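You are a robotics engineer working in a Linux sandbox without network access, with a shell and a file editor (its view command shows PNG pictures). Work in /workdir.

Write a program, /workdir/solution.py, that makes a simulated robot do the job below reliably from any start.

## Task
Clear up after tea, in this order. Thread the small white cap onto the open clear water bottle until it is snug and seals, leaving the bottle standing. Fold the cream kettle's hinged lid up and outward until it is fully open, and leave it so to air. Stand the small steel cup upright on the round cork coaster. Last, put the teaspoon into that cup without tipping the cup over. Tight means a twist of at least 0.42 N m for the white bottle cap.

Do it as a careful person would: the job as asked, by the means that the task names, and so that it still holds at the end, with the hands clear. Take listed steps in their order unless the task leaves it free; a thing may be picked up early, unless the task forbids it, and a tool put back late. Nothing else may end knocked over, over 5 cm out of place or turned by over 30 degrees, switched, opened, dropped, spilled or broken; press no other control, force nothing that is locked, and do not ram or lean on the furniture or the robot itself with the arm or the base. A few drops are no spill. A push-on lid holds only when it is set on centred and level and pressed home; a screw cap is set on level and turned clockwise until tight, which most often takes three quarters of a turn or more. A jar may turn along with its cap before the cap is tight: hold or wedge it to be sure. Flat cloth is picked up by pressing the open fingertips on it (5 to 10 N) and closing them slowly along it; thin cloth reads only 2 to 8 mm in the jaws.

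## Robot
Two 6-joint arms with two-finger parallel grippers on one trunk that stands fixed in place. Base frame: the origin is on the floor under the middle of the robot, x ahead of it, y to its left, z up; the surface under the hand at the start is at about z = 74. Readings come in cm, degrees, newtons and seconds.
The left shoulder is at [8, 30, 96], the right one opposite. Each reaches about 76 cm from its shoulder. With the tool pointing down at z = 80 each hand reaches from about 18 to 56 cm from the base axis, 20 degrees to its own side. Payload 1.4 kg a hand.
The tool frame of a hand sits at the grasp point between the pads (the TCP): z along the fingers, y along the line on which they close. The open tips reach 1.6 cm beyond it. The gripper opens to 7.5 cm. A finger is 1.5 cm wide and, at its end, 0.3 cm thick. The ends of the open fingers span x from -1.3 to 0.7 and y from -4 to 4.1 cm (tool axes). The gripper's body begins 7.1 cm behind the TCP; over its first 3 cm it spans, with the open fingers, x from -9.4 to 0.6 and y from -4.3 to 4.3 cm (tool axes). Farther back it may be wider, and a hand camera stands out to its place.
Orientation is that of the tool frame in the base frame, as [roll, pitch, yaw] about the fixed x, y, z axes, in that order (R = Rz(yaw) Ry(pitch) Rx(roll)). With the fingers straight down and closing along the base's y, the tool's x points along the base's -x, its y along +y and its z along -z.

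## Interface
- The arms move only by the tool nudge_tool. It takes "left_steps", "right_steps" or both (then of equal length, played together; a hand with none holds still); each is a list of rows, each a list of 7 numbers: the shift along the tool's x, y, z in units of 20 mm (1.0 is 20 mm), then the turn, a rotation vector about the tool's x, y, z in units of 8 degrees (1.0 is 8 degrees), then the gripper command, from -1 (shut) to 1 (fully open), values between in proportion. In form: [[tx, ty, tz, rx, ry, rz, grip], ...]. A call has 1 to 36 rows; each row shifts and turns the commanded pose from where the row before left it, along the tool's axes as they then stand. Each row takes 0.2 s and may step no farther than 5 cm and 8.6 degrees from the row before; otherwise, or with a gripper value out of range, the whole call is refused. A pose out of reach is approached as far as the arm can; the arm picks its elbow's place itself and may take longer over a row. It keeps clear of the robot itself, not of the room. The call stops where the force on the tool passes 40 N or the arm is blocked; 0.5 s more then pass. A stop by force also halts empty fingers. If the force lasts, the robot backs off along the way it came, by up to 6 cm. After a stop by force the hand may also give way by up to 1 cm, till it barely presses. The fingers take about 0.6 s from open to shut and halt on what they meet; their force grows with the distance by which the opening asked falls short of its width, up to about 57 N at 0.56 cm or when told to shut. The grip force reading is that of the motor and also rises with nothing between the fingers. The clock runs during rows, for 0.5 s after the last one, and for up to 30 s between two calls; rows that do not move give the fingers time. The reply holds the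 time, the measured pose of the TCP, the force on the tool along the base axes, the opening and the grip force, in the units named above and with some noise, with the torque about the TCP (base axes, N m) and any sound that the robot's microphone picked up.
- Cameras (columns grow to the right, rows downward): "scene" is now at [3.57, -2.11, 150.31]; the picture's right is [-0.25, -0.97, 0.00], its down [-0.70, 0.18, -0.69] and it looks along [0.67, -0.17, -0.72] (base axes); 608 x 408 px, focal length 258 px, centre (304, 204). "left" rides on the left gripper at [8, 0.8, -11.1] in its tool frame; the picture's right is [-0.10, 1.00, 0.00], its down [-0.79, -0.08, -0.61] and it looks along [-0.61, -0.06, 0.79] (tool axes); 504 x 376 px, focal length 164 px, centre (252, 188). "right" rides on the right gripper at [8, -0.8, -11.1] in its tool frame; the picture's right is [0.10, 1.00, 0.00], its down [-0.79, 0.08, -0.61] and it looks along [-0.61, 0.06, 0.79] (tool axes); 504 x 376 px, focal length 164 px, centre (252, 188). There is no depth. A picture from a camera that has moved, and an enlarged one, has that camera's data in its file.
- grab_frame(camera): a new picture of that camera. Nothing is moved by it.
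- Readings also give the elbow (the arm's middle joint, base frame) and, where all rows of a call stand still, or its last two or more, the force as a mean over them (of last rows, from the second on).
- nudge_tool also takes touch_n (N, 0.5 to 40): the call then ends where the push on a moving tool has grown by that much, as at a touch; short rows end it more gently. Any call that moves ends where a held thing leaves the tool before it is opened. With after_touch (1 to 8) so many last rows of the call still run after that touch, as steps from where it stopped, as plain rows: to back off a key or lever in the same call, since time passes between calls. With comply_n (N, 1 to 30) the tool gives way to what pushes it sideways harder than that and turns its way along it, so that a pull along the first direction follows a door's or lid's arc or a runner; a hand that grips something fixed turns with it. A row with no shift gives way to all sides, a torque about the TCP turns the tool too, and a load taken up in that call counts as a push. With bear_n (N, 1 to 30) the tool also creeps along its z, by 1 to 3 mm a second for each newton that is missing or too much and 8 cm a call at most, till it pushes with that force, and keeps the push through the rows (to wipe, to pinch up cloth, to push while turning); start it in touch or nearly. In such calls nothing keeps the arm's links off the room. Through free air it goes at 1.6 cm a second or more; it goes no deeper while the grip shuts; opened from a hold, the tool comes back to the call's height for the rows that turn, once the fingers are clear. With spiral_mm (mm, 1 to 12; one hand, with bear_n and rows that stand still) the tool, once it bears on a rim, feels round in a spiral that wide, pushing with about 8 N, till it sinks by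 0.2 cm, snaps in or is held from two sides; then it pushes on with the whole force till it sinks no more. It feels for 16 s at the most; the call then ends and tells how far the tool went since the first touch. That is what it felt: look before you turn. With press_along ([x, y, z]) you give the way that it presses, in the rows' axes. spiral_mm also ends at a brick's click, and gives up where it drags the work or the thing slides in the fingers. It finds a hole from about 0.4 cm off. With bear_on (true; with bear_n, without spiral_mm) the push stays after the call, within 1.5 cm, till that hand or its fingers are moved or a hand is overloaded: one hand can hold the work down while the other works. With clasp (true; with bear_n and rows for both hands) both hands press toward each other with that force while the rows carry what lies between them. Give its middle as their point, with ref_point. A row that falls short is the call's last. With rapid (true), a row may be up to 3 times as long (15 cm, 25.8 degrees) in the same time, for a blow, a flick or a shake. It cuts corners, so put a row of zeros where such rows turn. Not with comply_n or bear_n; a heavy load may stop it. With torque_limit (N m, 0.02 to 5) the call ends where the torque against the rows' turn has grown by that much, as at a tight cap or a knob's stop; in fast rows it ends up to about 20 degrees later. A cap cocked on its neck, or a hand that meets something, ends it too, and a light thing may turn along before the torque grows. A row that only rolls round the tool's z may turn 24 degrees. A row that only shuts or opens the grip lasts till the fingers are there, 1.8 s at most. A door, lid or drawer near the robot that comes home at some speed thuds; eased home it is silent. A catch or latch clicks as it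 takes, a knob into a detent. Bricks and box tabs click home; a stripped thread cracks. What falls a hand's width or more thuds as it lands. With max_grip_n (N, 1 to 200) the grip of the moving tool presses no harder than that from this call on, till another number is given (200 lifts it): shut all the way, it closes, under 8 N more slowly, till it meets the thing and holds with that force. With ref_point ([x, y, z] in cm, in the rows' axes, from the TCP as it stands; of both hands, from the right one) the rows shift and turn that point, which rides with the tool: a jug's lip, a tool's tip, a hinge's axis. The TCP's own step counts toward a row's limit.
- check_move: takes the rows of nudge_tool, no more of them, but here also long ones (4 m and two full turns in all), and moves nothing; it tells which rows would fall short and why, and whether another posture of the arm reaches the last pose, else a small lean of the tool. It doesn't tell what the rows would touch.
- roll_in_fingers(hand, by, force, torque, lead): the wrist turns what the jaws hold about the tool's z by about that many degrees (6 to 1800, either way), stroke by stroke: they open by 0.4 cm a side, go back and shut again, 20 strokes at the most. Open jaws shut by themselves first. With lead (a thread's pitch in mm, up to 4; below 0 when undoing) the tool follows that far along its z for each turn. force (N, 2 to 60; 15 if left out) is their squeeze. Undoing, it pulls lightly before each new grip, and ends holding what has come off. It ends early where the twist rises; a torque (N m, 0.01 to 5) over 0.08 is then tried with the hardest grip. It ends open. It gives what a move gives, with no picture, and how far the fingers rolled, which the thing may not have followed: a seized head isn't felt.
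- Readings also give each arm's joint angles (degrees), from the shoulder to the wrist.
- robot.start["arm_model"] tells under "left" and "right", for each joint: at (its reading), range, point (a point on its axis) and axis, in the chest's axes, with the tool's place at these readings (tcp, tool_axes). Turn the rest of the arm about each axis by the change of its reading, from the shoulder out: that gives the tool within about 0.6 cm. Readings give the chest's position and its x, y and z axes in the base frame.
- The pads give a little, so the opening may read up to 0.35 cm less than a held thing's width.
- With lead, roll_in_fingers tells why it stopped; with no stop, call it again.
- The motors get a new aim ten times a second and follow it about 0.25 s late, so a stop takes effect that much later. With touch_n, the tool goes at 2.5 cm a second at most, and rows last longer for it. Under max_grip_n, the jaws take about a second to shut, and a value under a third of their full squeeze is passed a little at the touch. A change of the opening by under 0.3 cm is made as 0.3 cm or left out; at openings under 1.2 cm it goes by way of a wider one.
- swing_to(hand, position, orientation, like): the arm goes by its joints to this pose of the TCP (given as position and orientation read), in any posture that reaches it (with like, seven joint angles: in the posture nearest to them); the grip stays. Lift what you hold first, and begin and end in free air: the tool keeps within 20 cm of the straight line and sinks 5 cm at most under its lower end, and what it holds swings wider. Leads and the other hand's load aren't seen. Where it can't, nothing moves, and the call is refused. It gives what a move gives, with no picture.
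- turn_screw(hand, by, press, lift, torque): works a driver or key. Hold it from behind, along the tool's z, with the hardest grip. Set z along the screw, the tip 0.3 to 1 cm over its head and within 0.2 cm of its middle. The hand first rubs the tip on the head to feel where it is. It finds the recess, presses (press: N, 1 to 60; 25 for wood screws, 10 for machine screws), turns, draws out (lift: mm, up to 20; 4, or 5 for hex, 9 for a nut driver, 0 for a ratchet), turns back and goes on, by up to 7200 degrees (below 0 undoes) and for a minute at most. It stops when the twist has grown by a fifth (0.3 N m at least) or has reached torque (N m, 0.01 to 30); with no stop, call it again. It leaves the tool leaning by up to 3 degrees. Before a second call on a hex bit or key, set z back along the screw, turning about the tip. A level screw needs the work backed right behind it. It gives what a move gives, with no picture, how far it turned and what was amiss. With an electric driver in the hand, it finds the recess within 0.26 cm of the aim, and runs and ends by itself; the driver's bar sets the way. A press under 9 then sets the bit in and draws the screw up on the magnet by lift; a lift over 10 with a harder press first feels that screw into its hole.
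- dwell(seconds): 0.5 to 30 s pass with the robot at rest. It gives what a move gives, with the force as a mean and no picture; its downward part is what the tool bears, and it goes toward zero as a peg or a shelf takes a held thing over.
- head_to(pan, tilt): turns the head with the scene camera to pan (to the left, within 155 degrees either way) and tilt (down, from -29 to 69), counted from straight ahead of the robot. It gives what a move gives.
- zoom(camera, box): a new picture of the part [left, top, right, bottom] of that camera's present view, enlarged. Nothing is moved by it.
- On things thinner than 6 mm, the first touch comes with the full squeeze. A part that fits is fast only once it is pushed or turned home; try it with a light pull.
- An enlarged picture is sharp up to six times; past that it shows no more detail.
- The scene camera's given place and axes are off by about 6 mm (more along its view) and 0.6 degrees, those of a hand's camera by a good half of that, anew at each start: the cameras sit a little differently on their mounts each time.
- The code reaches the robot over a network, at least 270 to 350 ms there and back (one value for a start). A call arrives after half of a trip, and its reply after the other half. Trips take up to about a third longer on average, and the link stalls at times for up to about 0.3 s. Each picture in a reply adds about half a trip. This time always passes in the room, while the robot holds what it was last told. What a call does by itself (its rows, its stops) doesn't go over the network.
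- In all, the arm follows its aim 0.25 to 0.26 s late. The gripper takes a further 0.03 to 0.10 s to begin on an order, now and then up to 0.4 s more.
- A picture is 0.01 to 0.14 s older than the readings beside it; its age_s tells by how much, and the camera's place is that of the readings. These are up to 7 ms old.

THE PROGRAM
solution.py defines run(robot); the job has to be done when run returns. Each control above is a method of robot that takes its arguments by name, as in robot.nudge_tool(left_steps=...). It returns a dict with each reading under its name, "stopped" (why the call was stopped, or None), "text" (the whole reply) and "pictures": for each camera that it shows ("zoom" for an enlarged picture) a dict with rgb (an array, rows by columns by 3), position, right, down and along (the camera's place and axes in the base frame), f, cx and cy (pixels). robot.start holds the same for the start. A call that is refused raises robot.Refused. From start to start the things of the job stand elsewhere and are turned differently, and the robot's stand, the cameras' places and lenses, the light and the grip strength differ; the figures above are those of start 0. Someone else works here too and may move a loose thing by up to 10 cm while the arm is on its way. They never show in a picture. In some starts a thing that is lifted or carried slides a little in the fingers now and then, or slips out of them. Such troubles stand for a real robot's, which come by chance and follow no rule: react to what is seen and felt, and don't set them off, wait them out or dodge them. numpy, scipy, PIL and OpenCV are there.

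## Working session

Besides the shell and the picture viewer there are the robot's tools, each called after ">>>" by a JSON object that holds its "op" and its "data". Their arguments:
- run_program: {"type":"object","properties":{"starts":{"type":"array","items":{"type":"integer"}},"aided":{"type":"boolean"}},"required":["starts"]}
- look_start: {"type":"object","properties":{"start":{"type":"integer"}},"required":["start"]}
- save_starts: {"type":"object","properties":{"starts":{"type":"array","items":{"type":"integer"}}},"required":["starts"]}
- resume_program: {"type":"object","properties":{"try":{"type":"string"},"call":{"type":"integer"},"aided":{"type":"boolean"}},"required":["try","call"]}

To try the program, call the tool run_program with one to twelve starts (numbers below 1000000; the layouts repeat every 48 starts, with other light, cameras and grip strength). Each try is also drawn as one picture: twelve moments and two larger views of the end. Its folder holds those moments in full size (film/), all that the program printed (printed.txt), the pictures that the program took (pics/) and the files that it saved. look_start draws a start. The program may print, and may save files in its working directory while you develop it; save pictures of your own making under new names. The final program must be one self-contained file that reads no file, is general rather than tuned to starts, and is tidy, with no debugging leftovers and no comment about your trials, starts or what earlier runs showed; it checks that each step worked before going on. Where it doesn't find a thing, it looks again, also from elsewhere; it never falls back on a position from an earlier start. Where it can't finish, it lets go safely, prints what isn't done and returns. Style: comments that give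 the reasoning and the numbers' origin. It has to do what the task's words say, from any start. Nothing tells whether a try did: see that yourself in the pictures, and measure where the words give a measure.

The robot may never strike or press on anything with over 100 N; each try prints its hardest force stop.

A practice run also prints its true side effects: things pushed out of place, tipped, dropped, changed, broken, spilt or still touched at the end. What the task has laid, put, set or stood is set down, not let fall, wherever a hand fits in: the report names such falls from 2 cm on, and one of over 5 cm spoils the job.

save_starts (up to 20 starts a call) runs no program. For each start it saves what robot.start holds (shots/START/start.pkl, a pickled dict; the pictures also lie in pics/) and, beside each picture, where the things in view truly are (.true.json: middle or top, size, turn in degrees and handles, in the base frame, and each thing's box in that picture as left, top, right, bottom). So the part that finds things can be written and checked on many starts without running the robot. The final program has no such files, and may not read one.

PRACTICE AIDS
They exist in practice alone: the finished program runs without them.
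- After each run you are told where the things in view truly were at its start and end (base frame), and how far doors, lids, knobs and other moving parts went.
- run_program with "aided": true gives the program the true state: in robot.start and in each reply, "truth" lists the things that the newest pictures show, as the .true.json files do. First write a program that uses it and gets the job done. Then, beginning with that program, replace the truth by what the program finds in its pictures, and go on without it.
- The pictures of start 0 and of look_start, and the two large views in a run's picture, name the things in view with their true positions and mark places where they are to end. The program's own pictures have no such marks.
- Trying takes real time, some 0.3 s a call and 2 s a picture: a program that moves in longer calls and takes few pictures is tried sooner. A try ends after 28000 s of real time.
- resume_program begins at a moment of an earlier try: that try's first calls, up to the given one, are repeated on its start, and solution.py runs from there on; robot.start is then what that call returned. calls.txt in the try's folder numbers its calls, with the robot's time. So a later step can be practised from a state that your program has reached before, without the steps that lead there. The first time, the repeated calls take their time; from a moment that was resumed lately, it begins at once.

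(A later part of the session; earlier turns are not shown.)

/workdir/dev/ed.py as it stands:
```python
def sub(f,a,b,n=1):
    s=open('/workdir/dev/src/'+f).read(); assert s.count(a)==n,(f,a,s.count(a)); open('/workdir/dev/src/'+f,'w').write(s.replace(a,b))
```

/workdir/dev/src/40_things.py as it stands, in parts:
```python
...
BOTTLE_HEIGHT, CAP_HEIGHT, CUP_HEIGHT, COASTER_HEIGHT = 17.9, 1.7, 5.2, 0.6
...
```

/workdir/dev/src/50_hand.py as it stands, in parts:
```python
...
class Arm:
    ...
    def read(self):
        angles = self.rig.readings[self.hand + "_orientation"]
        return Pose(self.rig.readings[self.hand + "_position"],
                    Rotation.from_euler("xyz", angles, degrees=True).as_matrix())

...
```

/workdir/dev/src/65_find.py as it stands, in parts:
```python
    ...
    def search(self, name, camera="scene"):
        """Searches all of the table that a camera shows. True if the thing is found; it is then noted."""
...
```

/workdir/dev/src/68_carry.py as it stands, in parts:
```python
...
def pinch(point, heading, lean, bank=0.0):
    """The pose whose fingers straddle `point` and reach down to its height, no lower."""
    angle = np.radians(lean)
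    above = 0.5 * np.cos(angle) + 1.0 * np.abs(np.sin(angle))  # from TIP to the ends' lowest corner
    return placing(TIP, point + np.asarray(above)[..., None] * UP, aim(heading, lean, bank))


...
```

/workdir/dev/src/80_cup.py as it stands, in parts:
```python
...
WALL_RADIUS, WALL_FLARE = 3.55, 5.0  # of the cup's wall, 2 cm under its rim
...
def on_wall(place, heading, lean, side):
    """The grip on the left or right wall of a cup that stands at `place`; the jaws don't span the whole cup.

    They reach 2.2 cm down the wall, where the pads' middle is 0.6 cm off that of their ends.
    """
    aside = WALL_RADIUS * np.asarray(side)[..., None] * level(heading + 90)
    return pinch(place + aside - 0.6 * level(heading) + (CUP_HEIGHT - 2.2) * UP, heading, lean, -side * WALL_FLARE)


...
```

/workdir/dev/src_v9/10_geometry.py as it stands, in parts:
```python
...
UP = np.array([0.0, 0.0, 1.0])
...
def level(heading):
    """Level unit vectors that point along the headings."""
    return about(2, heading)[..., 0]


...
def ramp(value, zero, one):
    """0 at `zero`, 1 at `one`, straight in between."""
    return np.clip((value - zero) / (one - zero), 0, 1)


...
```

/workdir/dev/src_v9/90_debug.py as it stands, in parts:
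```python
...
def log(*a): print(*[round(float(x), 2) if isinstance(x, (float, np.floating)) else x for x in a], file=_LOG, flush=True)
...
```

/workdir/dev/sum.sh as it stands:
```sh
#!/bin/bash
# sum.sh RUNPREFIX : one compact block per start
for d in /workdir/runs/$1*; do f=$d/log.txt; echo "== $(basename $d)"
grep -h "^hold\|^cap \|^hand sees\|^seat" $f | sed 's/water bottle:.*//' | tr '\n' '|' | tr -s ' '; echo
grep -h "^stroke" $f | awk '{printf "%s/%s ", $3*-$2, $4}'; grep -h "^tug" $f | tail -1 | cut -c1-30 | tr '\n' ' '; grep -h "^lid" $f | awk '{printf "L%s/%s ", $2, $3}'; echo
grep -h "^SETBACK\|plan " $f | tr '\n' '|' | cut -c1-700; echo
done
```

```bash
cd /workdir && d=$(ls -d runs/* | tail -1); echo $d; n=$(grep -n "spoon plan" $d/log.txt | head -1 | cut -d: -f1); tail -n +$n $d/log.txt | grep -v "^spot [kb]\|^lid" | cut -c1-220 | head -120
```

```text
runs/044_start24
spoon plan left 180.0 0.0 150.0 1.9
  #51 590.0 l n=1 [28.08 38.72 96.88] F [-0.7, 0.5, 0.1] T [-0.08, -0.03, 0.0] g 2.98 0.1  
  #52 598.1 l n=36 [35.2   2.9  81.61] F [-3.0, 4.3, 0.1] T [0.07, -0.04, 0.04] g 2.98 0.1  
again spoon left [37.42  4.76 74.  ] [37.54  4.72 74.  ] 0.92 1.0 teaspoon:[37.0, 4.6, 74.7] y36.0 t13
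  #55 601.1 l n=3 [35.19  3.12 78.21] F [-1.0, 3.6, 1.8] T [0.03, -0.01, 0.06] g 2.98 0.2  
again spoon left [37.54  4.72 74.  ] [37.5  4.8 74. ] 0.86 1.0 teaspoon:[37.0, 4.6, 74.7] y36.0 t13
  #58 604.2 l n=5 [35.18  2.94 75.7 ] F [0.4, 0.6, 1.9] T [0.08, 0.04, 0.01] g 2.98 0.1  
  #59 606.6 l n=1 [35.17  3.06 75.5 ] F [-1.2, 1.9, 1.7] T [-0.09, 0.01, 0.01] g 0.7 21.2 {'max_grip_n': 25} 
  #60 608.2 l n=4 [35.11  3.16 78.36] F [-1.7, 0.6, -3.4] T [-0.03, -0.03, 0.01] g 0.7 21.1  
in hand spoon 0.7 [np.float64(0.58), np.float64(0.65)] 0.68 [ 0.01  0.28  0.3   0.   -2.51  0.  ] [37.61  4.7  76.55] teaspoon:[36.9, 4.7, 77.5] y34.0 t13
  #62 613.8 l n=20 [57.77 -3.12 89.04] F [-10.3, 6.1, -1.1] T [0.04, 0.04, 0.0] g 0.7 21.1  
again cup left [52.23  0.11 74.6 ] [52.32  0.02 74.6 ] 1.0 0.23 steel cup:[51.5, 0.0, 77.2] y148.0 t0
again cup scene [52.23  0.11 74.6 ] [52.22  0.1  74.6 ] 1.0 0.53 steel cup:[51.5, 0.0, 77.2] y148.0 t0
in hand spoon 0.7 [np.float64(0.55), np.float64(0.52)] 0.68 [ 0.16 -0.2   0.38 -0.   -3.35 -0.  ] [56.86 -2.89 85.56] teaspoon:[55.9, -2.6, 86.3] y145.0 t47
  #67 618.0 l n=5 [57.8  -3.11 85.16] F [0.9, -1.5, 2.0] T [0.08, 0.04, 0.03] g 0.7 20.7  
  #68 620.7 l n=9 [56.34 -2.48 82.52] F [6.4, -3.6, -0.5] T [0.07, 0.04, -0.01] g 0.7 21.7  
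  #69 621.9 l n=1 [56.3  -2.46 82.39] F [-3.3, 2.4, -0.5] T [0.02, 0.0, -0.01] g 0.7 21.5  
  #70 623.6 l n=1 [56.31 -2.45 82.42] F [1.9, -1.3, -0.7] T [0.04, 0.0, 0.01] g 2.5 0.1  
  #71 625.9 l n=7 [52.35  0.05 87.22] F [7.3, -3.3, -0.3] T [-0.04, -0.06, -0.02] g 2.5 0.0  
  #72 633.0 l n=31 [27.07 37.83 96.89] F [3.1, 0.6, 0.4] T [0.1, 0.02, 0.07] g 2.5 0.1  
spot coaster scene [52.53 -0.02 74.  ] 0.95 0.67 coaster:[51.9, -0.1, 74.3] y85.0 t0
spot cup scene [52.23  0.11 74.6 ] 1.0 0.82 steel cup:[51.5, 0.0, 77.2] y148.0 t0
spot spoon scene [52.15  0.53 74.6 ] 0.96 0.85 teaspoon:[54.0, -1.5, 79.4] y143.0 t40
handle 141.43 0.93 1.0 teaspoon:[54.0, -1.5, 79.4] y143.0 t40
handle 141.42 0.93 1.0 teaspoon:[54.0, -1.5, 79.4] y143.0 t40
cup plan right -45.0 10.0 -1.0 0.0 2.03
  #81 643.0 r n=1 [ 28.16 -37.53  96.74] F [-0.6, 0.0, 0.2] T [0.01, 0.01, 0.05] g 3.08 0.0  
  #82 648.2 r n=22 [49.09 -1.79 85.44] F [-4.1, -3.9, 0.2] T [0.01, 0.08, 0.05] g 3.08 0.1  
again cup right [52.23  0.11 74.6 ] [52.09  0.16 74.6 ] 0.97 0.84 steel cup:[51.5, 0.0, 77.2] y148.0 t0
  #85 651.0 r n=3 [48.8  -1.59 81.7 ] F [1.6, 1.7, 1.3] T [-0.02, 0.06, 0.09] g 3.08 0.0  
again cup right [52.09  0.16 74.6 ] [52.28  0.13 74.6 ] 1.0 0.78 steel cup:[51.5, 0.0, 77.2] y148.0 t0
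  #88 654.0 r n=4 [48.97 -1.68 79.3 ] F [-0.7, -0.4, 1.9] T [0.01, 0.09, -0.02] g 3.08 0.1  
  #89 656.8 r n=1 [48.84 -1.84 78.58] F [3.2, 2.5, 0.6] T [0.0, -0.03, 0.02] g 0.58 25.6 {'max_grip_n': 25} 
  #90 658.5 r n=4 [48.42 -2.01 80.7 ] F [0.3, 0.7, -2.9] T [0.02, 0.03, -0.02] g 0.58 24.9  
in hand cup 0.58 [np.float64(0.93), np.float64(0.91)] 0.55 [-0.02 -0.05  0.17  0.    0.72  0.  ] [51.78 -0.16 76.45] steel cup:[50.7, -0.2, 79.1] y155.0 t2
  #92 660.3 r n=1 [47.79  0.34 81.82] F [-1.7, -1.3, 0.6] T [-0.02, 0.08, 0.05] g 0.58 25.3  
in hand cup 0.58 [np.float64(0.88), np.float64(0.98)] 0.55 [-0.03 -0.02  0.03  0.   -0.08  0.  ] [51.28  2.13 77.65] steel cup:[50.4, 1.9, 80.4] y154.0 t1
  #94 662.2 r n=2 [47.88  0.18 79.21] F [8.3, 6.9, -0.4] T [-0.09, 0.05, -0.05] g 0.58 25.0  
  #95 663.4 r n=1 [47.72  0.4  79.56] F [7.1, 5.5, -1.4] T [-0.05, 0.02, 0.07] g 0.58 25.4  
  #96 664.5 r n=1 [47.75  0.38 79.49] F [7.4, 4.2, -1.8] T [-0.02, 0.1, -0.04] g 0.58 25.5  
  #97 665.5 r n=1 [47.86  0.42 79.52] F [-7.9, -6.4, -2.2] T [-0.01, -0.02, 0.06] g 0.58 25.5  
  #98 667.2 r n=4 [47.93  0.43 78.58] F [3.7, 3.0, 1.8] T [0.0, -0.04, -0.03] g 0.58 25.9  
  #99 668.4 r n=1 [48.04  0.41 78.61] F [8.9, 5.8, 1.2] T [0.0, 0.03, -0.06] g 0.58 25.5  
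  #100 669.8 r n=1 [47.93  0.46 78.55] F [1.7, 1.6, 0.7] T [0.0, 0.05, 0.03] g 2.98 0.1  
  #101 672.1 r n=7 [46.67  1.03 85.47] F [6.5, 4.6, -1.6] T [0.05, -0.01, 0.04] g 2.98 0.1  
spot cup right [50.97  2.4  74.6 ] 0.99 0.87 steel cup:[50.4, 2.2, 77.2] y155.0 t0
SETBACK experiment: cup set off-centre
spot coaster scene [52.52 -0.03 74.  ] 0.58 0.62 coaster:[51.9, -0.1, 74.3] y85.0 t0
spot cup scene [50.15 -1.66 74.6 ] 0.29 0.54 steel cup:[50.4, 2.2, 77.2] y155.0 t0
  #116 687.6 r n=23 [ 27.08 -37.96  96.98] F [4.2, -0.2, 2.0] T [-0.05, 0.0, -0.05] g 2.98 0.1  
spot coaster scene [52.53 -0.04 74.  ] 0.59 0.67 coaster:[51.9, -0.1, 74.3] y85.0 t0
spot cup scene [51.06  2.38 74.6 ] 0.97 1.0 steel cup:[50.4, 2.2, 77.2] y155.0 t0
spot coaster scene [52.53 -0.04 74.  ] 0.9 0.51 coaster:[51.9, -0.1, 74.3] y85.0 t0
STEP stand the cup on the coaster
handle 144.45 0.96 1.0 teaspoon:[52.9, 0.8, 79.4] y146.0 t41
cup plan left -30.0 35.0 -1.0 0.0 1.91
  #127 696.6 l n=1 [26.87 37.89 96.88] F [0.7, -0.3, -0.2] T [0.08, 0.01, 0.03] g 2.99 0.2  
  #128 703.4 l n=28 [47.92  0.11 85.11] F [-5.1, 4.4, 0.8] T [-0.04, -0.12, 0.07] g 2.99 0.0  
again cup left [51.06  2.38 74.6 ] [51.23  2.31 74.6 ] 1.0 0.83 steel cup:[50.4, 2.2, 77.2] y155.0 t0
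  #131 706.2 l n=3 [48.14 -0.12 81.92] F [-0.2, 0.0, 2.8] T [0.07, 0.09, 0.01] g 2.99 0.1  
again cup left [51.23  2.31 74.6 ] [51.31  2.21 74.6 ] 0.75 0.73 steel cup:[50.4, 2.2, 77.2] y155.0 t0
  #134 709.4 l n=5 [48.19 -0.35 79.29] F [0.0, 0.0, 1.9] T [0.03, 0.03, -0.02] g 2.99 0.1  
  #135 710.4 l n=1 [48.4  -0.24 79.34] F [2.4, -1.7, -1.1] T [-0.01, 0.05, -0.03] g 2.99 0.0  
  #136 711.5 l n=1 [48.22 -0.24 79.25] F [5.6, -3.7, -1.7] T [-0.03, 0.0, -0.04] g 2.99 0.0  
  #137 714.3 l n=1 [48.24 -0.2  79.28] F [0.4, 0.5, 0.1] T [-0.02, -0.1, 0.0] g 0.5 25.5 {'max_grip_n': 25} 
  #138 716.0 l n=4 [47.95  0.1  81.56] F [-0.7, 0.8, -3.5] T [-0.01, -0.07, 0.08] g 0.5 25.2  
in hand cup 0.5 [np.float64(0.89), np.float64(0.93)] 0.65 [-0.11 -0.03  0.3  -0.   -2.54  0.  ] [51.16  2.42 76.67] steel cup:[49.2, 2.6, 79.4] y167.0 t2
  #140 717.9 l n=2 [49.15 -2.3  82.21] F [-7.6, 7.8, -0.2] T [-0.06, -0.01, -0.08] g 0.5 25.7  
  #141 719.0 l n=1 [49.32 -2.38 82.24] F [-2.6, 2.7, -0.3] T [-0.08, 0.05, -0.03] g 0.5 25.0  
again coaster left [52.53 -0.04 74.  ] [52.61 -0.11 74.  ] 0.84 0.64 coaster:[51.9, -0.1, 74.3] y85.0 t0
in hand cup 0.5 [np.float64(0.91), np.float64(0.89)] 0.66 [ 0.06 -0.02  0.09 -0.   -0.83  0.  ] [52.36  0.01 77.21] steel cup:[50.5, 0.3, 80.1] y167.0 t2
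  #145 722.3 l n=2 [49.61 -2.48 80.65] F [-2.8, 2.7, 0.5] T [0.03, 0.03, -0.06] g 0.5 25.0  
  #146 724.3 l n=5 [49.61 -2.62 79.46] F [-0.4, -0.1, 1.5] T [-0.03, 0.08, -0.02] g 0.5 25.1  
  #147 725.4 l n=1 [49.6  -2.66 79.48] F [2.2, -1.1, 0.2] T [-0.02, 0.11, -0.06] g 0.5 25.0  
  #148 726.7 l n=1 [49.61 -2.64 79.45] F [-3.0, 3.0, 1.6] T [-0.05, 0.06, -0.05] g 2.92 0.0  
  #149 729.0 l n=7 [46.27 -1.33 85.36] F [6.3, -4.1, -1.0] T [-0.05, -0.04, -0.06] g 2.92 0.1  
spot cup left [51.55  0.03 74.6 ] 0.96 1.0 steel cup:[50.6, 0.0, 77.2] y167.0 t0
  #152 737.0 l n=29 [27.   37.76 96.99] F [3.6, 0.8, 1.0] T [-0.07, -0.07, 0.02] g 2.92 0.0  
spot coaster scene [52.51 -0.02 74.  ] 0.92 0.66 coaster:[51.9, -0.1, 74.3] y85.0 t0
spot cup scene [51.36  0.11 74.6 ] 0.96 1.0 steel cup:[50.6, 0.0, 77.2] y167.0 t0
handle 152.33 0.94 1.0 teaspoon:[53.3, -1.1, 79.4] y153.0 t40
```

```bash
cd /workdir && cat > dev/t42.py <<'E'
import glob,re,sys,numpy as np
out=[]
for d in sorted(sum((glob.glob(f'/workdir/runs/{p}*') for p in sys.argv[1:]),[])):
    try: L=open(d+'/log.txt').read().split('\n')
    except: continue
    for i,l in enumerate(L):
        if l.startswith('cup plan'):
            w=l.split(); h,lean,side=float(w[3]),float(w[4]),float(w[5]); c0=c1=p0=p1=None; prev=None
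            for m in L[i+1:i+40]:
                t=re.search(r'steel cup:\[([^\]]*)\] y(\S+)',m)
                if m.startswith('SETBACK'): break
                if m.startswith('again cup') and t: c0=np.array(eval(t[1])+(float(t[2]),))
                if m.startswith('  #'):
                    p=np.array([float(x) for x in re.search(r'\[([^\]]*)\]',m)[1].split()])
                    if 'max_grip_n' in m: p0=prev
                    prev=p
                if m.startswith('in hand cup') and t: c1=np.array(eval(t[1])+(float(t[2]),)); p1=prev; break
            if c1 is not None and c0 is not None and p0 is not None:
                s=(c1-c0)[:3]-(p1-p0); u=np.array([np.cos(np.radians(h)),np.sin(np.radians(h)),0])
                out.append((lean,round(s@u,2),round(s@np.cross([0,0,1],u),2),round(s[2],2),((c1[3]-c0[3]+180)%360-180)*side,w[2],side,d[-11:]))
for o in sorted(out): print(*o)
E
python3 dev/t42.py 02[6-9] 03[0-4] 040 044
```

```text
0.0 -0.27 -0.27 0.39 -1.0 right -1.0 034_start21
0.0 -0.21 -0.4 -0.3 -1.0 right -1.0 032_start14
0.0 -0.2 0.29 -0.78 -1.0 right 1.0 034_start19
0.0 -0.16 -0.44 -0.22 -1.0 right -1.0 032_start10
0.0 -0.15 -0.4 -0.16 -1.0 right -1.0 /031_start0
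0.0 -0.11 -0.45 0.18 -2.0 right -1.0 /031_start8
0.0 -0.08 -0.28 -0.09 -0.0 right -1.0 034_start18
0.0 -0.05 -0.23 0.06 2.0 right -1.0 /031_start6
0.0 -0.02 0.5 -0.09 0.0 right 1.0 /031_start7
0.0 0.02 -0.24 0.02 1.0 right -1.0 040_start24
0.0 0.03 -0.27 0.01 2.0 right -1.0 032_start16
0.0 0.03 -0.13 -0.23 3.0 right -1.0 034_start20
0.0 0.08 -0.35 -0.13 -0.0 right -1.0 034_start17
0.0 0.1 0.54 0.03 1.0 right 1.0 /032_start9
0.0 0.11 0.54 -0.14 4.0 right 1.0 040_start25
0.0 0.12 -0.5 0.26 1.0 right -1.0 /031_start2
0.0 0.13 0.54 0.15 0.0 right 1.0 034_start15
0.0 0.17 -0.41 0.33 -1.0 right -1.0 /031_start1
0.0 0.17 -0.24 0.09 1.0 right -1.0 040_start23
0.0 0.19 -0.33 0.09 -1.0 right -1.0 040_start22
0.0 0.2 0.58 -0.15 3.0 right 1.0 032_start15
0.0 0.28 0.49 -0.06 6.0 left 1.0 /030_start4
0.0 0.33 -0.21 0.09 6.0 right -1.0 /029_start3
0.0 0.34 -0.39 0.15 3.0 right -1.0 040_start27
0.0 0.43 -0.35 -0.09 9.0 right -1.0 030_start12
0.0 0.44 -0.34 -0.14 5.0 right -1.0 /030_start2
0.0 0.64 0.52 -0.14 8.0 right 1.0 030_start11
0.0 0.66 -0.4 0.08 8.0 right -1.0 /030_start5
10.0 -0.41 -0.05 -0.17 -5.0 right -1.0 040_start26
10.0 -0.27 -0.08 0.5 -7.0 right -1.0 044_start24
20.0 -0.65 0.12 0.09 -12.0 right -1.0 032_start13
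35.0 -0.84 -0.41 -0.11 -12.0 left -1.0 044_start24
```

```bash
cd /workdir && python3 - <<'E'
exec(open('dev/ed.py').read())
sub('80_cup.py','''    They reach 2.2 cm down the wall, where the pads' middle is 0.6 cm off that of their ends.
    """
    aside = WALL_RADIUS * np.asarray(side)[..., None] * level(heading + 90)
    return pinch(place + aside - 0.6 * level(heading) + (CUP_HEIGHT - 2.2) * UP, heading, lean, -side * WALL_FLARE)
''','''    They reach 2.2 cm down the wall. So that the cup doesn't swing round, the middle of all that touches it
    has to lie at its side: that is 0.6 cm before the ends of upright pads, and 0.4 cm behind those of leaning ones.
    """
    aside = WALL_RADIUS * side[:, None] * level(heading + 90)
    ahead = (ramp(lean, 0, 30) - 0.6)[:, None] * level(heading)
    return pinch(place + aside + ahead + (CUP_HEIGHT - 2.2) * UP, heading, lean, -side * WALL_FLARE)
''')
E
dev/build.sh
```

```text
1815 solution.py
```

>>> {"op": "run_program", "data": {"starts": [28,29,30,31,32,33], "aided": true}}

```text
start 28: the program ran to its end; ended at 494 s after 299 calls; force stops 0; side effects: none; picture: runs/045_start28/film.png
truly, at the start (base frame, cm): water bottle middle [28.4, 14.1, 82.9], turned 12.0 degrees; kettle lid middle [58.2, -4.9, 93.9], turned to -0.0 degrees (shut 0.0, open 82.0); steel cup middle [42.3, -27.9, 76.6], turned -90.0 degrees; coaster middle [41.5, -6.5, 74.3], turned 151.0 degrees; teaspoon middle [28.4, -1.0, 74.7], turned -113.0 degrees; white bottle cap middle [47.9, 21.0, 74.8], turned -180.0 degrees; kettle switch middle [63.4, -14.7, 76.2], turned to -0.0 degrees (shut 0.0, open 14.0); battery middle [60.5, -51.0, 74.5], turned 90.0 degrees; kettle middle [61.0, -5.0, 83.8], turned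 0.0 degrees; battery middle [63.0, -51.0, 74.5], turned -100.0 degrees; used battery box middle [58.0, -60.5, 76.2], turned -180.0 degrees; wipe pack lid middle [74.5, 41.5, 79.0], turned to -0.0 degrees (shut 0.0, open 150.0); wet wipe pack middle [74.5, 41.5, 76.6], turned 112.0 degrees; drying cloth middle [77.9, -37.2, 74.1], its own corners [[88.5, -21.3, 74.2], [62.9, -26.3, 74.5], [67.7, -52.2, 74.1], [93.2, -47.1, 74.3]], 100% lying open
truly, at the end (base frame, cm): water bottle middle [28.3, 14.3, 82.9], turned 7.0 degrees; kettle lid middle [63.2, -5.2, 99.6], turned to 81.8 degrees (shut 0.0, open 82.0); steel cup middle [41.1, -6.3, 77.2], turned -61.0 degrees; coaster middle [41.5, -6.5, 74.3], turned 151.0 degrees; teaspoon middle [42.0, -3.5, 79.4], turned -108.0 degrees; white bottle cap middle [28.3, 14.3, 91.3], turned 74.0 degrees; used battery box middle [58.0, -60.5, 76.2], turned -180.0 degrees
truly, parts that move: kettle lid turns from 0 (shut) to 82 (open) degrees: -0 at the start, -0 to 82 on the way, 81.8 at the end; kettle switch turns from 0 (shut) to 14 (open) degrees: -0 at the start, -0 to -0 on the way, 0 at the end; wipe pack lid turns from 0 (shut) to 150 (open) degrees: -0 at the start, -0 to -0 on the way, -0 at the end
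All is done.

start 29: the program ran to its end; ended at 464 s after 292 calls; force stops 0; side effects: none; picture: runs/045_start29/film.png
truly, at the start (base frame, cm): water bottle middle [35.1, 20.3, 82.9], turned 90.0 degrees; kettle lid middle [61.3, 0.4, 93.9], turned to -0.0 degrees (shut 0.0, open 82.0); steel cup middle [56.9, -20.9, 76.6], turned 85.0 degrees; coaster middle [46.5, 3.5, 74.3], turned 97.0 degrees; teaspoon middle [31.7, 11.6, 74.7], turned -7.0 degrees; white bottle cap middle [51.0, 26.3, 74.8], turned -180.0 degrees; battery middle [60.5, -51.0, 74.5], turned 90.0 degrees; battery middle [63.0, -51.0, 74.5], turned -100.0 degrees; kettle switch middle [66.5, -9.4, 76.2], turned to -0.0 degrees (shut 0.0, open 14.0); wipe pack lid middle [74.5, 41.5, 79.0], turned to -0.0 degrees (shut 0.0, open 150.0); used battery box middle [58.0, -60.5, 76.2], turned -180.0 degrees; kettle middle [64.1, 0.3, 83.8], turned 0.0 degrees; wet wipe pack middle [74.5, 41.5, 76.6], turned 112.0 degrees; drying cloth middle [77.9, -37.2, 74.1], its own corners [[88.5, -21.3, 74.2], [62.9, -26.3, 74.5], [67.7, -52.2, 74.1], [93.2, -47.1, 74.3]], 100% lying open
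truly, at the end (base frame, cm): water bottle middle [35.6, 20.6, 82.9], turned 80.0 degrees; kettle lid middle [66.3, 0.6, 99.6], turned to 81.7 degrees (shut 0.0, open 82.0); steel cup middle [46.1, 3.2, 77.2], turned 114.0 degrees; coaster middle [46.5, 3.5, 74.3], turned 96.0 degrees; teaspoon middle [45.4, 6.0, 79.4], turned -76.0 degrees; white bottle cap middle [35.6, 20.6, 91.3], turned 174.0 degrees; battery middle [60.5, -51.0, 74.5], turned 90.0 degrees; used battery box middle [58.0, -60.5, 76.2], turned -180.0 degrees; battery middle [63.0, -51.0, 74.5], turned -100.0 degrees
truly, parts that move: kettle lid turns from 0 (shut) to 82 (open) degrees: -0 at the start, -0 to 82 on the way, 81.7 at the end; kettle switch turns from 0 (shut) to 14 (open) degrees: -0 at the start, -0 to -0 on the way, 0 at the end; wipe pack lid turns from 0 (shut) to 150 (open) degrees: -0 at the start, -0 to -0 on the way, -0 at the end
All is done.

start 30: the program ran to its end; ended at 506 s after 312 calls; force stops 0; side effects: none; picture: runs/045_start30/film.png
truly, at the start (base frame, cm): water bottle middle [56.9, 12.4, 82.9], turned -168.0 degrees; kettle lid middle [69.7, -4.9, 93.9], turned to -0.0 degrees (shut 0.0, open 82.0); steel cup middle [42.2, -22.9, 76.6], turned 162.0 degrees; coaster middle [40.4, -0.6, 74.3], turned -5.0 degrees; teaspoon middle [31.7, -14.7, 74.7], turned -104.0 degrees; white bottle cap middle [59.4, 21.0, 74.8], turned -180.0 degrees; battery middle [60.5, -51.0, 74.5], turned 90.0 degrees; battery middle [63.0, -51.0, 74.5], turned -100.0 degrees; used battery box middle [58.0, -60.5, 76.2], turned -180.0 degrees; wipe pack lid middle [74.5, 41.5, 79.0], turned to -0.0 degrees (shut 0.0, open 150.0);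 wet wipe pack middle [74.5, 41.5, 76.6], turned 112.0 degrees; kettle switch middle [74.9, -14.7, 76.2], turned to -0.0 degrees (shut 0.0, open 14.0); drying cloth middle [77.9, -37.2, 74.1], its own corners [[88.5, -21.3, 74.2], [62.9, -26.3, 74.5], [67.7, -52.2, 74.1], [93.2, -47.1, 74.3]], 100% lying open; kettle middle [72.5, -5.0, 83.8], turned 0.0 degrees
truly, at the end (base frame, cm): water bottle middle [56.9, 12.4, 82.9], turned -168.0 degrees; kettle lid middle [74.8, -5.1, 99.6], turned to 81.8 degrees (shut 0.0, open 82.0); steel cup middle [40.2, -0.9, 77.2], turned 162.0 degrees; coaster middle [40.4, -0.6, 74.3], turned -5.0 degrees; teaspoon middle [41.0, 1.9, 79.4], turned -106.0 degrees; white bottle cap middle [56.9, 12.4, 91.3], turned 172.0 degrees; battery middle [60.5, -51.0, 74.5], turned 90.0 degrees; used battery box middle [58.0, -60.5, 76.2], turned -180.0 degrees; battery middle [63.0, -51.0, 74.5], turned -100.0 degrees
truly, parts that move: kettle lid turns from 0 (shut) to 82 (open) degrees: -0 at the start, -0 to 82 on the way, 81.8 at the end; wipe pack lid turns from 0 (shut) to 150 (open) degrees: -0 at the start, -0 to -0 on the way, -0 at the end; kettle switch turns from 0 (shut) to 14 (open) degrees: -0 at the start, -0 to -0 on the way, 0 at the end
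All is done.

start 31: the program ran to its end; ended at 535 s after 335 calls; force stops 0; side effects: none; picture: runs/045_start31/film.png
truly, at the start (base frame, cm): water bottle middle [49.2, 10.6, 82.9], turned -122.0 degrees; kettle lid middle [67.8, -4.9, 93.9], turned to -0.0 degrees (shut 0.0, open 82.0); steel cup middle [55.9, -26.3, 76.6], turned -172.0 degrees; coaster middle [53.2, -11.2, 74.3], turned 3.0 degrees; teaspoon middle [37.3, -6.0, 74.7], turned 55.0 degrees; white bottle cap middle [57.5, 21.0, 74.8], turned -180.0 degrees; battery middle [60.5, -51.0, 74.5], turned 90.0 degrees; battery middle [63.0, -51.0, 74.5], turned -100.0 degrees; wipe pack lid middle [74.5, 41.5, 79.0], turned to -0.0 degrees (shut 0.0, open 150.0); used battery box middle [58.0, -60.5, 76.2], turned -180.0 degrees; wet wipe pack middle [74.5, 41.5, 76.6], turned 112.0 degrees; kettle switch middle [73.0, -14.7, 76.2], turned to -0.0 degrees (shut 0.0, open 14.0); kettle middle [70.6, -5.0, 83.8], turned 0.0 degrees; drying cloth middle [77.9, -37.2, 74.1], its own corners [[88.5, -21.3, 74.2], [62.9, -26.3, 74.5], [67.7, -52.2, 74.1], [93.2, -47.1, 74.3]], 100% lying open
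truly, at the end (base frame, cm): water bottle middle [49.4, 10.9, 82.9], turned -123.0 degrees; kettle lid middle [73.0, -5.4, 99.6], turned to 81.8 degrees (shut 0.0, open 82.0); steel cup middle [53.2, -11.4, 77.2], turned 165.0 degrees; coaster middle [53.2, -11.2, 74.3], turned 3.0 degrees; teaspoon middle [55.1, -13.8, 79.5], turned 114.0 degrees; white bottle cap middle [49.4, 10.9, 91.3], turned 119.0 degrees; battery middle [60.5, -51.0, 74.5], turned 90.0 degrees; used battery box middle [58.0, -60.5, 76.2], turned -180.0 degrees; battery middle [63.0, -51.0, 74.5], turned -100.0 degrees
truly, parts that move: kettle lid turns from 0 (shut) to 82 (open) degrees: -0 at the start, -0 to 82 on the way, 81.8 at the end; wipe pack lid turns from 0 (shut) to 150 (open) degrees: -0 at the start, -0 to -0 on the way, -0 at the end; kettle switch turns from 0 (shut) to 14 (open) degrees: -0 at the start, -0 to -0 on the way, 0 at the end
Setback: the spoon slipped out of the fingers.
All is done.

start 32: the program ran to its end; ended at 520 s after 326 calls; force stops 0; side effects: none; picture: runs/045_start32/film.png
truly, at the start (base frame, cm): water bottle middle [61.9, 10.6, 82.9], turned -61.0 degrees; kettle lid middle [71.6, -4.9, 93.9], turned to -0.0 degrees (shut 0.0, open 82.0); steel cup middle [50.7, -29.4, 76.6], turned -151.0 degrees; coaster middle [52.8, -3.5, 74.3], turned -170.0 degrees; teaspoon middle [42.8, -9.5, 74.7], turned -92.0 degrees; white bottle cap middle [61.3, 21.0, 74.8], turned -180.0 degrees; used battery box middle [63.0, -60.5, 76.2], turned -180.0 degrees; kettle switch middle [76.8, -14.7, 76.2], turned to -0.0 degrees (shut 0.0, open 14.0); wipe pack lid middle [79.5, 41.5, 79.0], turned to -0.0 degrees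 (shut 0.0, open 150.0); kettle middle [74.4, -5.0, 83.8], turned 0.0 degrees; wet wipe pack middle [79.5, 41.5, 76.6], turned 112.0 degrees
truly, at the end (base frame, cm): water bottle middle [61.9, 10.7, 82.9], turned -62.0 degrees; kettle lid middle [76.5, -4.9, 99.6], turned to 81.8 degrees (shut 0.0, open 82.0); steel cup middle [52.6, -3.8, 77.2], turned -153.0 degrees; coaster middle [52.8, -3.6, 74.3], turned -169.0 degrees; teaspoon middle [52.8, -0.9, 79.4], turned -94.0 degrees; white bottle cap middle [61.9, 10.7, 91.3], turned 137.0 degrees
truly, parts that move: kettle lid turns from 0 (shut) to 82 (open) degrees: -0 at the start, -0 to 82 on the way, 81.8 at the end; kettle switch turns from 0 (shut) to 14 (open) degrees: -0 at the start, -0 to -0 on the way, 0 at the end; wipe pack lid turns from 0 (shut) to 150 (open) degrees: -0 at the start, -0 to -0 on the way, -0 at the end
All is done.

start 33: the program ran to its end; ended at 478 s after 297 calls; force stops 0; side effects: none; picture: runs/045_start33/film.png
truly, at the start (base frame, cm): water bottle middle [38.4, 16.5, 82.9], turned -153.0 degrees; kettle lid middle [66.3, 0.1, 93.9], turned to -0.0 degrees (shut 0.0, open 82.0); steel cup middle [40.4, -24.3, 76.6], turned -17.0 degrees; coaster middle [49.5, 4.0, 74.3], turned -21.0 degrees; teaspoon middle [34.8, -0.4, 74.7], turned 62.0 degrees; white bottle cap middle [56.0, 26.0, 74.8], turned -180.0 degrees; battery middle [65.5, -51.0, 74.5], turned 90.0 degrees; battery middle [68.0, -51.0, 74.5], turned -100.0 degrees; kettle switch middle [71.5, -9.7, 76.2], turned to -0.0 degrees (shut 0.0, open 14.0); used battery box middle [63.0, -60.5, 76.2], turned -180.0 degrees; kettle middle [69.1, 0.0, 83.8], turned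 0.0 degrees; wipe pack lid middle [79.5, 41.5, 79.0], turned to -0.0 degrees (shut 0.0, open 150.0); wet wipe pack middle [79.5, 41.5, 76.6], turned 112.0 degrees
truly, at the end (base frame, cm): water bottle middle [38.6, 16.2, 82.9], turned -154.0 degrees; kettle lid middle [71.2, 0.1, 99.6], turned to 81.9 degrees (shut 0.0, open 82.0); steel cup middle [46.1, -4.4, 77.2], turned -15.0 degrees; coaster middle [46.5, -4.0, 74.3], turned -22.0 degrees; teaspoon middle [46.1, -7.3, 79.4], turned 89.0 degrees; white bottle cap middle [38.6, 16.2, 91.3], turned 92.0 degrees
truly, parts that move: kettle lid turns from 0 (shut) to 82 (open) degrees: -0 at the start, -0 to 82 on the way, 81.9 at the end; kettle switch turns from 0 (shut) to 14 (open) degrees: -0 at the start, -0 to -0 on the way, 0 at the end; wipe pack lid turns from 0 (shut) to 150 (open) degrees: -0 at the start, -0 to -0 on the way, -0 at the end
All is done.
```

```bash
cd /workdir && dev/sum.sh 045
```

```text
== 045_start28
hold 110.0 85.0 11.4 1.17 -1.09 cap [ 0. 5. -10. -130.]|hand sees bottle [-0.21 0.42 0.17] [ 0.62 0.02 -0. ] 0.92 0.78 |seat 60 [ 0.22 0.01 -0.88]|
119.48/0.04 119.68/0.1 119.35/0.07 85.43/0.76 4.26/0.78 tug 22.0 3.67 2.23 None L66.0/0.16 L66.0/0.15 L82.0/0.91 L82.0/0.91 L82.0/0.91 
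cup plan right 0.0 0.0 1.0 30.0 2.09|spoon plan right 180.0 15.0 -105.0 2.43|

== 045_start29
hold 54.0 79.0 10.0 1.2 -1.13 cap [ 0. 0. 100. -15.]|hand sees bottle [ 0. -0.32 -0.08] [-0.28 0.98 0. ] 0.78 1.0 |seat 60 [ 0.09 0.22 -1. ]|
114.52/0.06 114.52/0.1 114.72/0.06 106.73/0.76 5.06/0.76 tug 22.0 3.82 2.21 None L78.0/0.24 L78.0/0.24 L82.0/0.91 L82.0/0.91 L82.0/0.91 
cup plan right 75.0 0.0 1.0 30.0 2.85|spoon plan right 180.0 0.0 -75.0 1.91|

== 045_start30
hold 70.0 91.0 12.7 1.49 -0.41 cap [-70. 35. 35. -75.]|hand sees bottle [-0.71 0.08 0.48] [ 0.12 -0.49 0. ] 0.8 0.8 |seat 60 [-0.31 -0.05 -0.74]|
110.05/0.11 109.35/0.06 109.61/0.08 107.88/0.31 12.85/0.76 5.84/0.78 tug 24.0 4.12 2.15 None L76.0/0.29 L76.0/0.28 L84.0/0.87 L84.0/0.87 L84.0/0.87 
cup plan right 0.0 0.0 -1.0 0.0 2.85|spoon plan right 180.0 0.0 -105.0 2.8|

== 045_start31
hold 78.0 91.0 12.7 1.49 -0.94 cap [ 0. 15. 35. -85.]|hand sees bottle [-0.43 0.29 0.51] [-0.15 0.03 -0. ] 0.81 0.81 |seat 60 [-0.02 0.16 -0.81]|
119.64/0.1 120.05/0.12 119.63/0.07 77.71/0.81 4.61/0.8 tug 26.0 5.19 2.16 None L82.0/0.31 L82.0/0.31 L82.0/0.91 L82.0/0.91 L82.0/0.91 L82.0/0.91 
cup plan right -30.0 0.0 -1.0 0.0 2.62|spoon plan right 0.0 0.0 120.0 2.57|SETBACK the spoon slipped out of the fingers|spoon plan right 0.0 0.0 120.0 2.56|

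== 045_start32
hold 54.0 91.0 12.7 0.89 0.37 cap [-50. 40. 10. -50.]|hand sees bottle [-0.92 0.34 0.17] [ 0.39 -0.51 0. ] 0.73 0.76 |seat 180 [-0.18 0.19 -0.77]|
59.05/0.06 60.1/0.14 59.19/0.12 59.62/0.13 59.28/0.14 59.39/0.16 59.47/0.09 27.99/0.75 5.66/0.89 tug 18.0 3.21 2.17 None L78.0/0.22 L78.0/0.22 L86.0/0.91 L86.0/0.91 L86.0/0.91 
cup plan right -45.0 0.0 -1.0 0.0 2.02|spoon plan right 180.0 25.0 -90.0 2.04|

== 045_start33
hold 38.0 79.0 10.0 1.54 -1.06 cap [ 70. 0. 95. -30.]|hand sees bottle [-0.54 -0.34 0.38] [ 0.05 -0.12 -0. ] 0.76 1.0 |seat 60 [ 0.15 0.04 -0.96]|
124.15/0.08 124.64/0.1 124.55/0.13 88.73/0.85 4.52/0.82 tug 18.0 3.92 2.16 None L78.0/0.24 L78.0/0.24 L82.0/0.88 L82.0/0.87 L82.0/0.84 
cup plan right -15.0 0.0 -1.0 0.0 2.85|spoon plan left 180.0 0.0 90.0 3.1|
```

```bash
cd /workdir && n=$(grep -n "spoon plan" runs/045_start31/log.txt | head -1 | cut -d: -f1); tail -n +$n runs/045_start31/log.txt | grep -v "^spot [kbc]\|^lid" | cut -c1-230 | head -50; python3 dev/t42.py 045
```

```text
spoon plan right 0.0 0.0 120.0 2.57
  #272 443.6 r n=1 [ 26.95 -38.03  97.22] F [2.4, -0.6, 2.2] T [0.04, -0.04, -0.03] g 2.96 0.1  
  #273 448.1 r n=18 [35.31 -8.74 81.91] F [-6.2, -4.3, 1.2] T [0.02, -0.03, -0.02] g 2.96 0.1  
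again spoon right [37.26 -6.18 74.  ] [37.21 -6.26 74.  ] 0.85 0.97 teaspoon:[37.3, -6.0, 74.7] y55.0 t0
  #276 450.7 r n=3 [35.34 -9.11 78.47] F [1.1, 0.3, 2.0] T [-0.04, 0.06, -0.05] g 2.96 0.0  
again spoon right [37.21 -6.26 74.  ] [37.29 -6.31 74.  ] 0.85 0.98 teaspoon:[37.3, -6.0, 74.7] y55.0 t0
  #279 453.6 r n=5 [35.17 -9.32 75.65] F [-1.7, -0.6, 0.7] T [0.01, 0.06, 0.05] g 2.96 0.1  
  #280 454.7 r n=1 [35.2 -9.2 75.7] F [1.5, 1.9, -0.8] T [-0.08, -0.03, -0.03] g 2.96 0.0  
  #281 456.8 r n=1 [35.22 -9.15 75.71] F [3.0, 1.2, 0.4] T [0.01, -0.01, -0.01] g 0.72 39.9 {'max_grip_n': 25} 
  #282 458.4 r n=4 [35.23 -9.2  78.59] F [0.1, -0.8, -2.6] T [-0.04, 0.0, 0.03] g 0.72 40.8  
in hand spoon 0.72 [np.float64(0.95), np.float64(1.0)] 0.2 [-0.1   0.09 -0.13 -0.    0.82  0.  ] [37.28 -6.24 77.  ] teaspoon:[37.3, -6.0, 77.3] y55.0 t5
  #284 461.1 r n=16 [ 41.29 -10.24  80.34] F [0.5, -0.3, 0.4] T [0.0, 0.0, -0.02] g 0.0 0.0  stopped in row 5 (right hand): the held thing left the tool; the commanded pose is now the measured one
  #286 463.5 l n=0 [26.78 37.93 97.01] F [0.4, -0.4, -1.1] T [0.03, -0.03, -0.03] g 0.0 29.1 {'hand': 'left', 'position': [26.43, 38.22, 96.98], 'orientation': [177.0, 2.4, -167.6], 'like': [-18.6, -4.3, 0.0, 110.7, 70.8, 92.7, -6
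  #288 465.9 r n=0 [ 41.29 -10.25  80.34] F [-1.0, -1.5, -0.2] T [0.03, -0.02, -0.01] g 0.0 0.1 {'hand': 'right', 'position': [41.64, -10.24, 79.87], 'orientation': [-174.3, -4.6, -101.7], 'like': [36.2, 45.5, 0.0, 84.3, 49.8, 97.
SETBACK the spoon slipped out of the fingers
spot spoon scene [43.4  -7.74 74.  ] 0.51 0.28 teaspoon:[39.5, -7.0, 74.7] y64.0 t13
found spoon scene [39.52 -7.24 74.  ] 0.86 0.81 teaspoon:[39.5, -7.0, 74.7] y64.0 t13
  #297 479.9 r n=1 [ 41.3  -10.24  80.35] F [-0.3, 0.2, 0.0] T [0.01, 0.01, -0.04] g 0.0 0.0  
  #298 481.2 r n=1 [ 41.31 -10.24  80.35] F [0.0, -0.1, 0.3] T [-0.04, 0.02, 0.0] g 2.4 0.1  
  #299 483.6 r n=8 [40.26 -9.41 86.93] F [0.3, -0.6, -1.9] T [0.02, -0.03, 0.0] g 2.4 0.0  
  #300 489.1 r n=23 [ 26.88 -37.9   97.01] F [3.6, -0.1, 2.8] T [-0.07, 0.04, 0.04] g 2.4 0.1  
spot spoon scene [39.51 -7.21 74.  ] 0.92 1.0 teaspoon:[39.5, -7.0, 74.7] y64.0 t13
STEP put the spoon into the cup
spoon plan right 0.0 0.0 120.0 2.56
  #307 493.8 r n=1 [ 26.78 -37.96  97.03] F [1.4, -0.1, -0.6] T [-0.06, -0.01, 0.03] g 3.0 0.1  
  #308 499.1 r n=22 [ 37.99 -10.27  81.74] F [-2.2, -2.1, -0.1] T [0.0, 0.1, -0.04] g 3.0 0.0  
again spoon right [39.51 -7.21 74.  ] [39.47 -7.2  74.  ] 0.83 1.0 teaspoon:[39.5, -7.0, 74.7] y64.0 t13
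  #311 501.6 r n=3 [ 38.06 -10.41  78.23] F [0.5, -0.1, 1.8] T [0.03, 0.07, -0.05] g 3.0 0.0  
again spoon right [39.47 -7.2  74.  ] [39.47 -7.18 74.  ] 0.87 1.0 teaspoon:[39.5, -7.0, 74.7] y64.0 t13
  #314 504.6 r n=5 [ 38.03 -10.42  75.7 ] F [-0.5, -0.6, 2.0] T [0.06, -0.03, 0.01] g 3.0 0.1  
  #315 507.3 r n=1 [ 38.12 -10.44  75.68] F [-0.2, -1.0, 0.9] T [-0.03, 0.01, 0.01] g 0.72 24.8 {'max_grip_n': 25} 
  #316 509.1 r n=4 [ 38.07 -10.47  78.51] F [3.5, 2.1, -3.1] T [0.01, 0.02, -0.01] g 0.72 24.7  
in hand spoon 0.72 [np.float64(1.0), np.float64(1.0)] 0.22 [-0.02 -0.04 -0.13 -0.   -1.14  0.  ] [39.46 -7.21 76.93] teaspoon:[39.5, -7.0, 77.5] y65.0 t13
  #318 513.0 r n=13 [ 56.92 -17.69  89.57] F [-9.1, -6.3, 0.1] T [0.13, -0.02, -0.04] g 0.7 24.2  
again cup right [ 53.51 -11.73  74.6 ] [ 53.51 -11.73  74.6 ] 0.0 0.0 steel cup:[53.2, -11.4, 77.2] y165.0 t0
again cup scene [ 53.51 -11.73  74.6 ] [ 53.49 -11.72  74.6 ] 1.0 0.34 steel cup:[53.2, -11.4, 77.2] y165.0 t0
in hand spoon 0.7 [np.float64(0.95), np.float64(1.0)] 0.21 [-0.01 -0.06  0.06  0.   -0.08  0.  ] [ 56.29 -16.37  85.85] teaspoon:[56.1, -15.6, 86.2] y116.0 t50
  #323 517.2 r n=5 [ 56.83 -17.43  85.6 ] F [1.1, -0.1, 1.8] T [0.03, 0.11, 0.02] g 0.7 24.2  
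  #324 519.7 r n=8 [ 56.42 -16.13  84.05] F [-0.2, -0.3, 1.5] T [-0.01, 0.06, 0.0] g 0.7 24.3  
  #325 520.9 r n=1 [ 56.4  -16.12  84.01] F [-6.7, -6.6, 0.8] T [0.0, 0.02, 0.01] g 0.7 24.9  
  #326 522.1 r n=1 [ 56.46 -16.07  84.05] F [-1.0, -1.2, 0.8] T [0.04, 0.06, 0.03] g 2.5 0.0  
  #327 524.3 r n=7 [ 53.83 -11.86  89.09] F [-6.2, -5.9, 0.3] T [0.0, -0.01, 0.03] g 2.5 0.0  
  #328 531.3 r n=31 [ 27.08 -38.01  97.02] F [6.1, -0.8, 2.4] T [-0.04, 0.04, 0.07] g 2.5 0.1  
spot spoon scene [ 54.18 -11.54  74.6 ] 1.0 0.94 teaspoon:[55.1, -13.8, 79.5] y114.0 t42
handle 114.72 0.94 1.0 teaspoon:[55.1, -13.8, 79.5] y114.0 t42
0.0 -0.22 0.41 -0.07 -2.0 right 1.0 045_start28
0.0 0.04 -0.36 -0.01 2.0 right -1.0 045_start31
0.0 0.06 0.23 -0.05 0.0 right 1.0 045_start29
0.0 0.07 -0.31 0.03 -2.0 right -1.0 045_start33
0.0 0.11 -0.26 0.15 1.0 right -1.0 045_start32
0.0 0.12 -0.34 -0.18 1.0 right -1.0 045_start30
```

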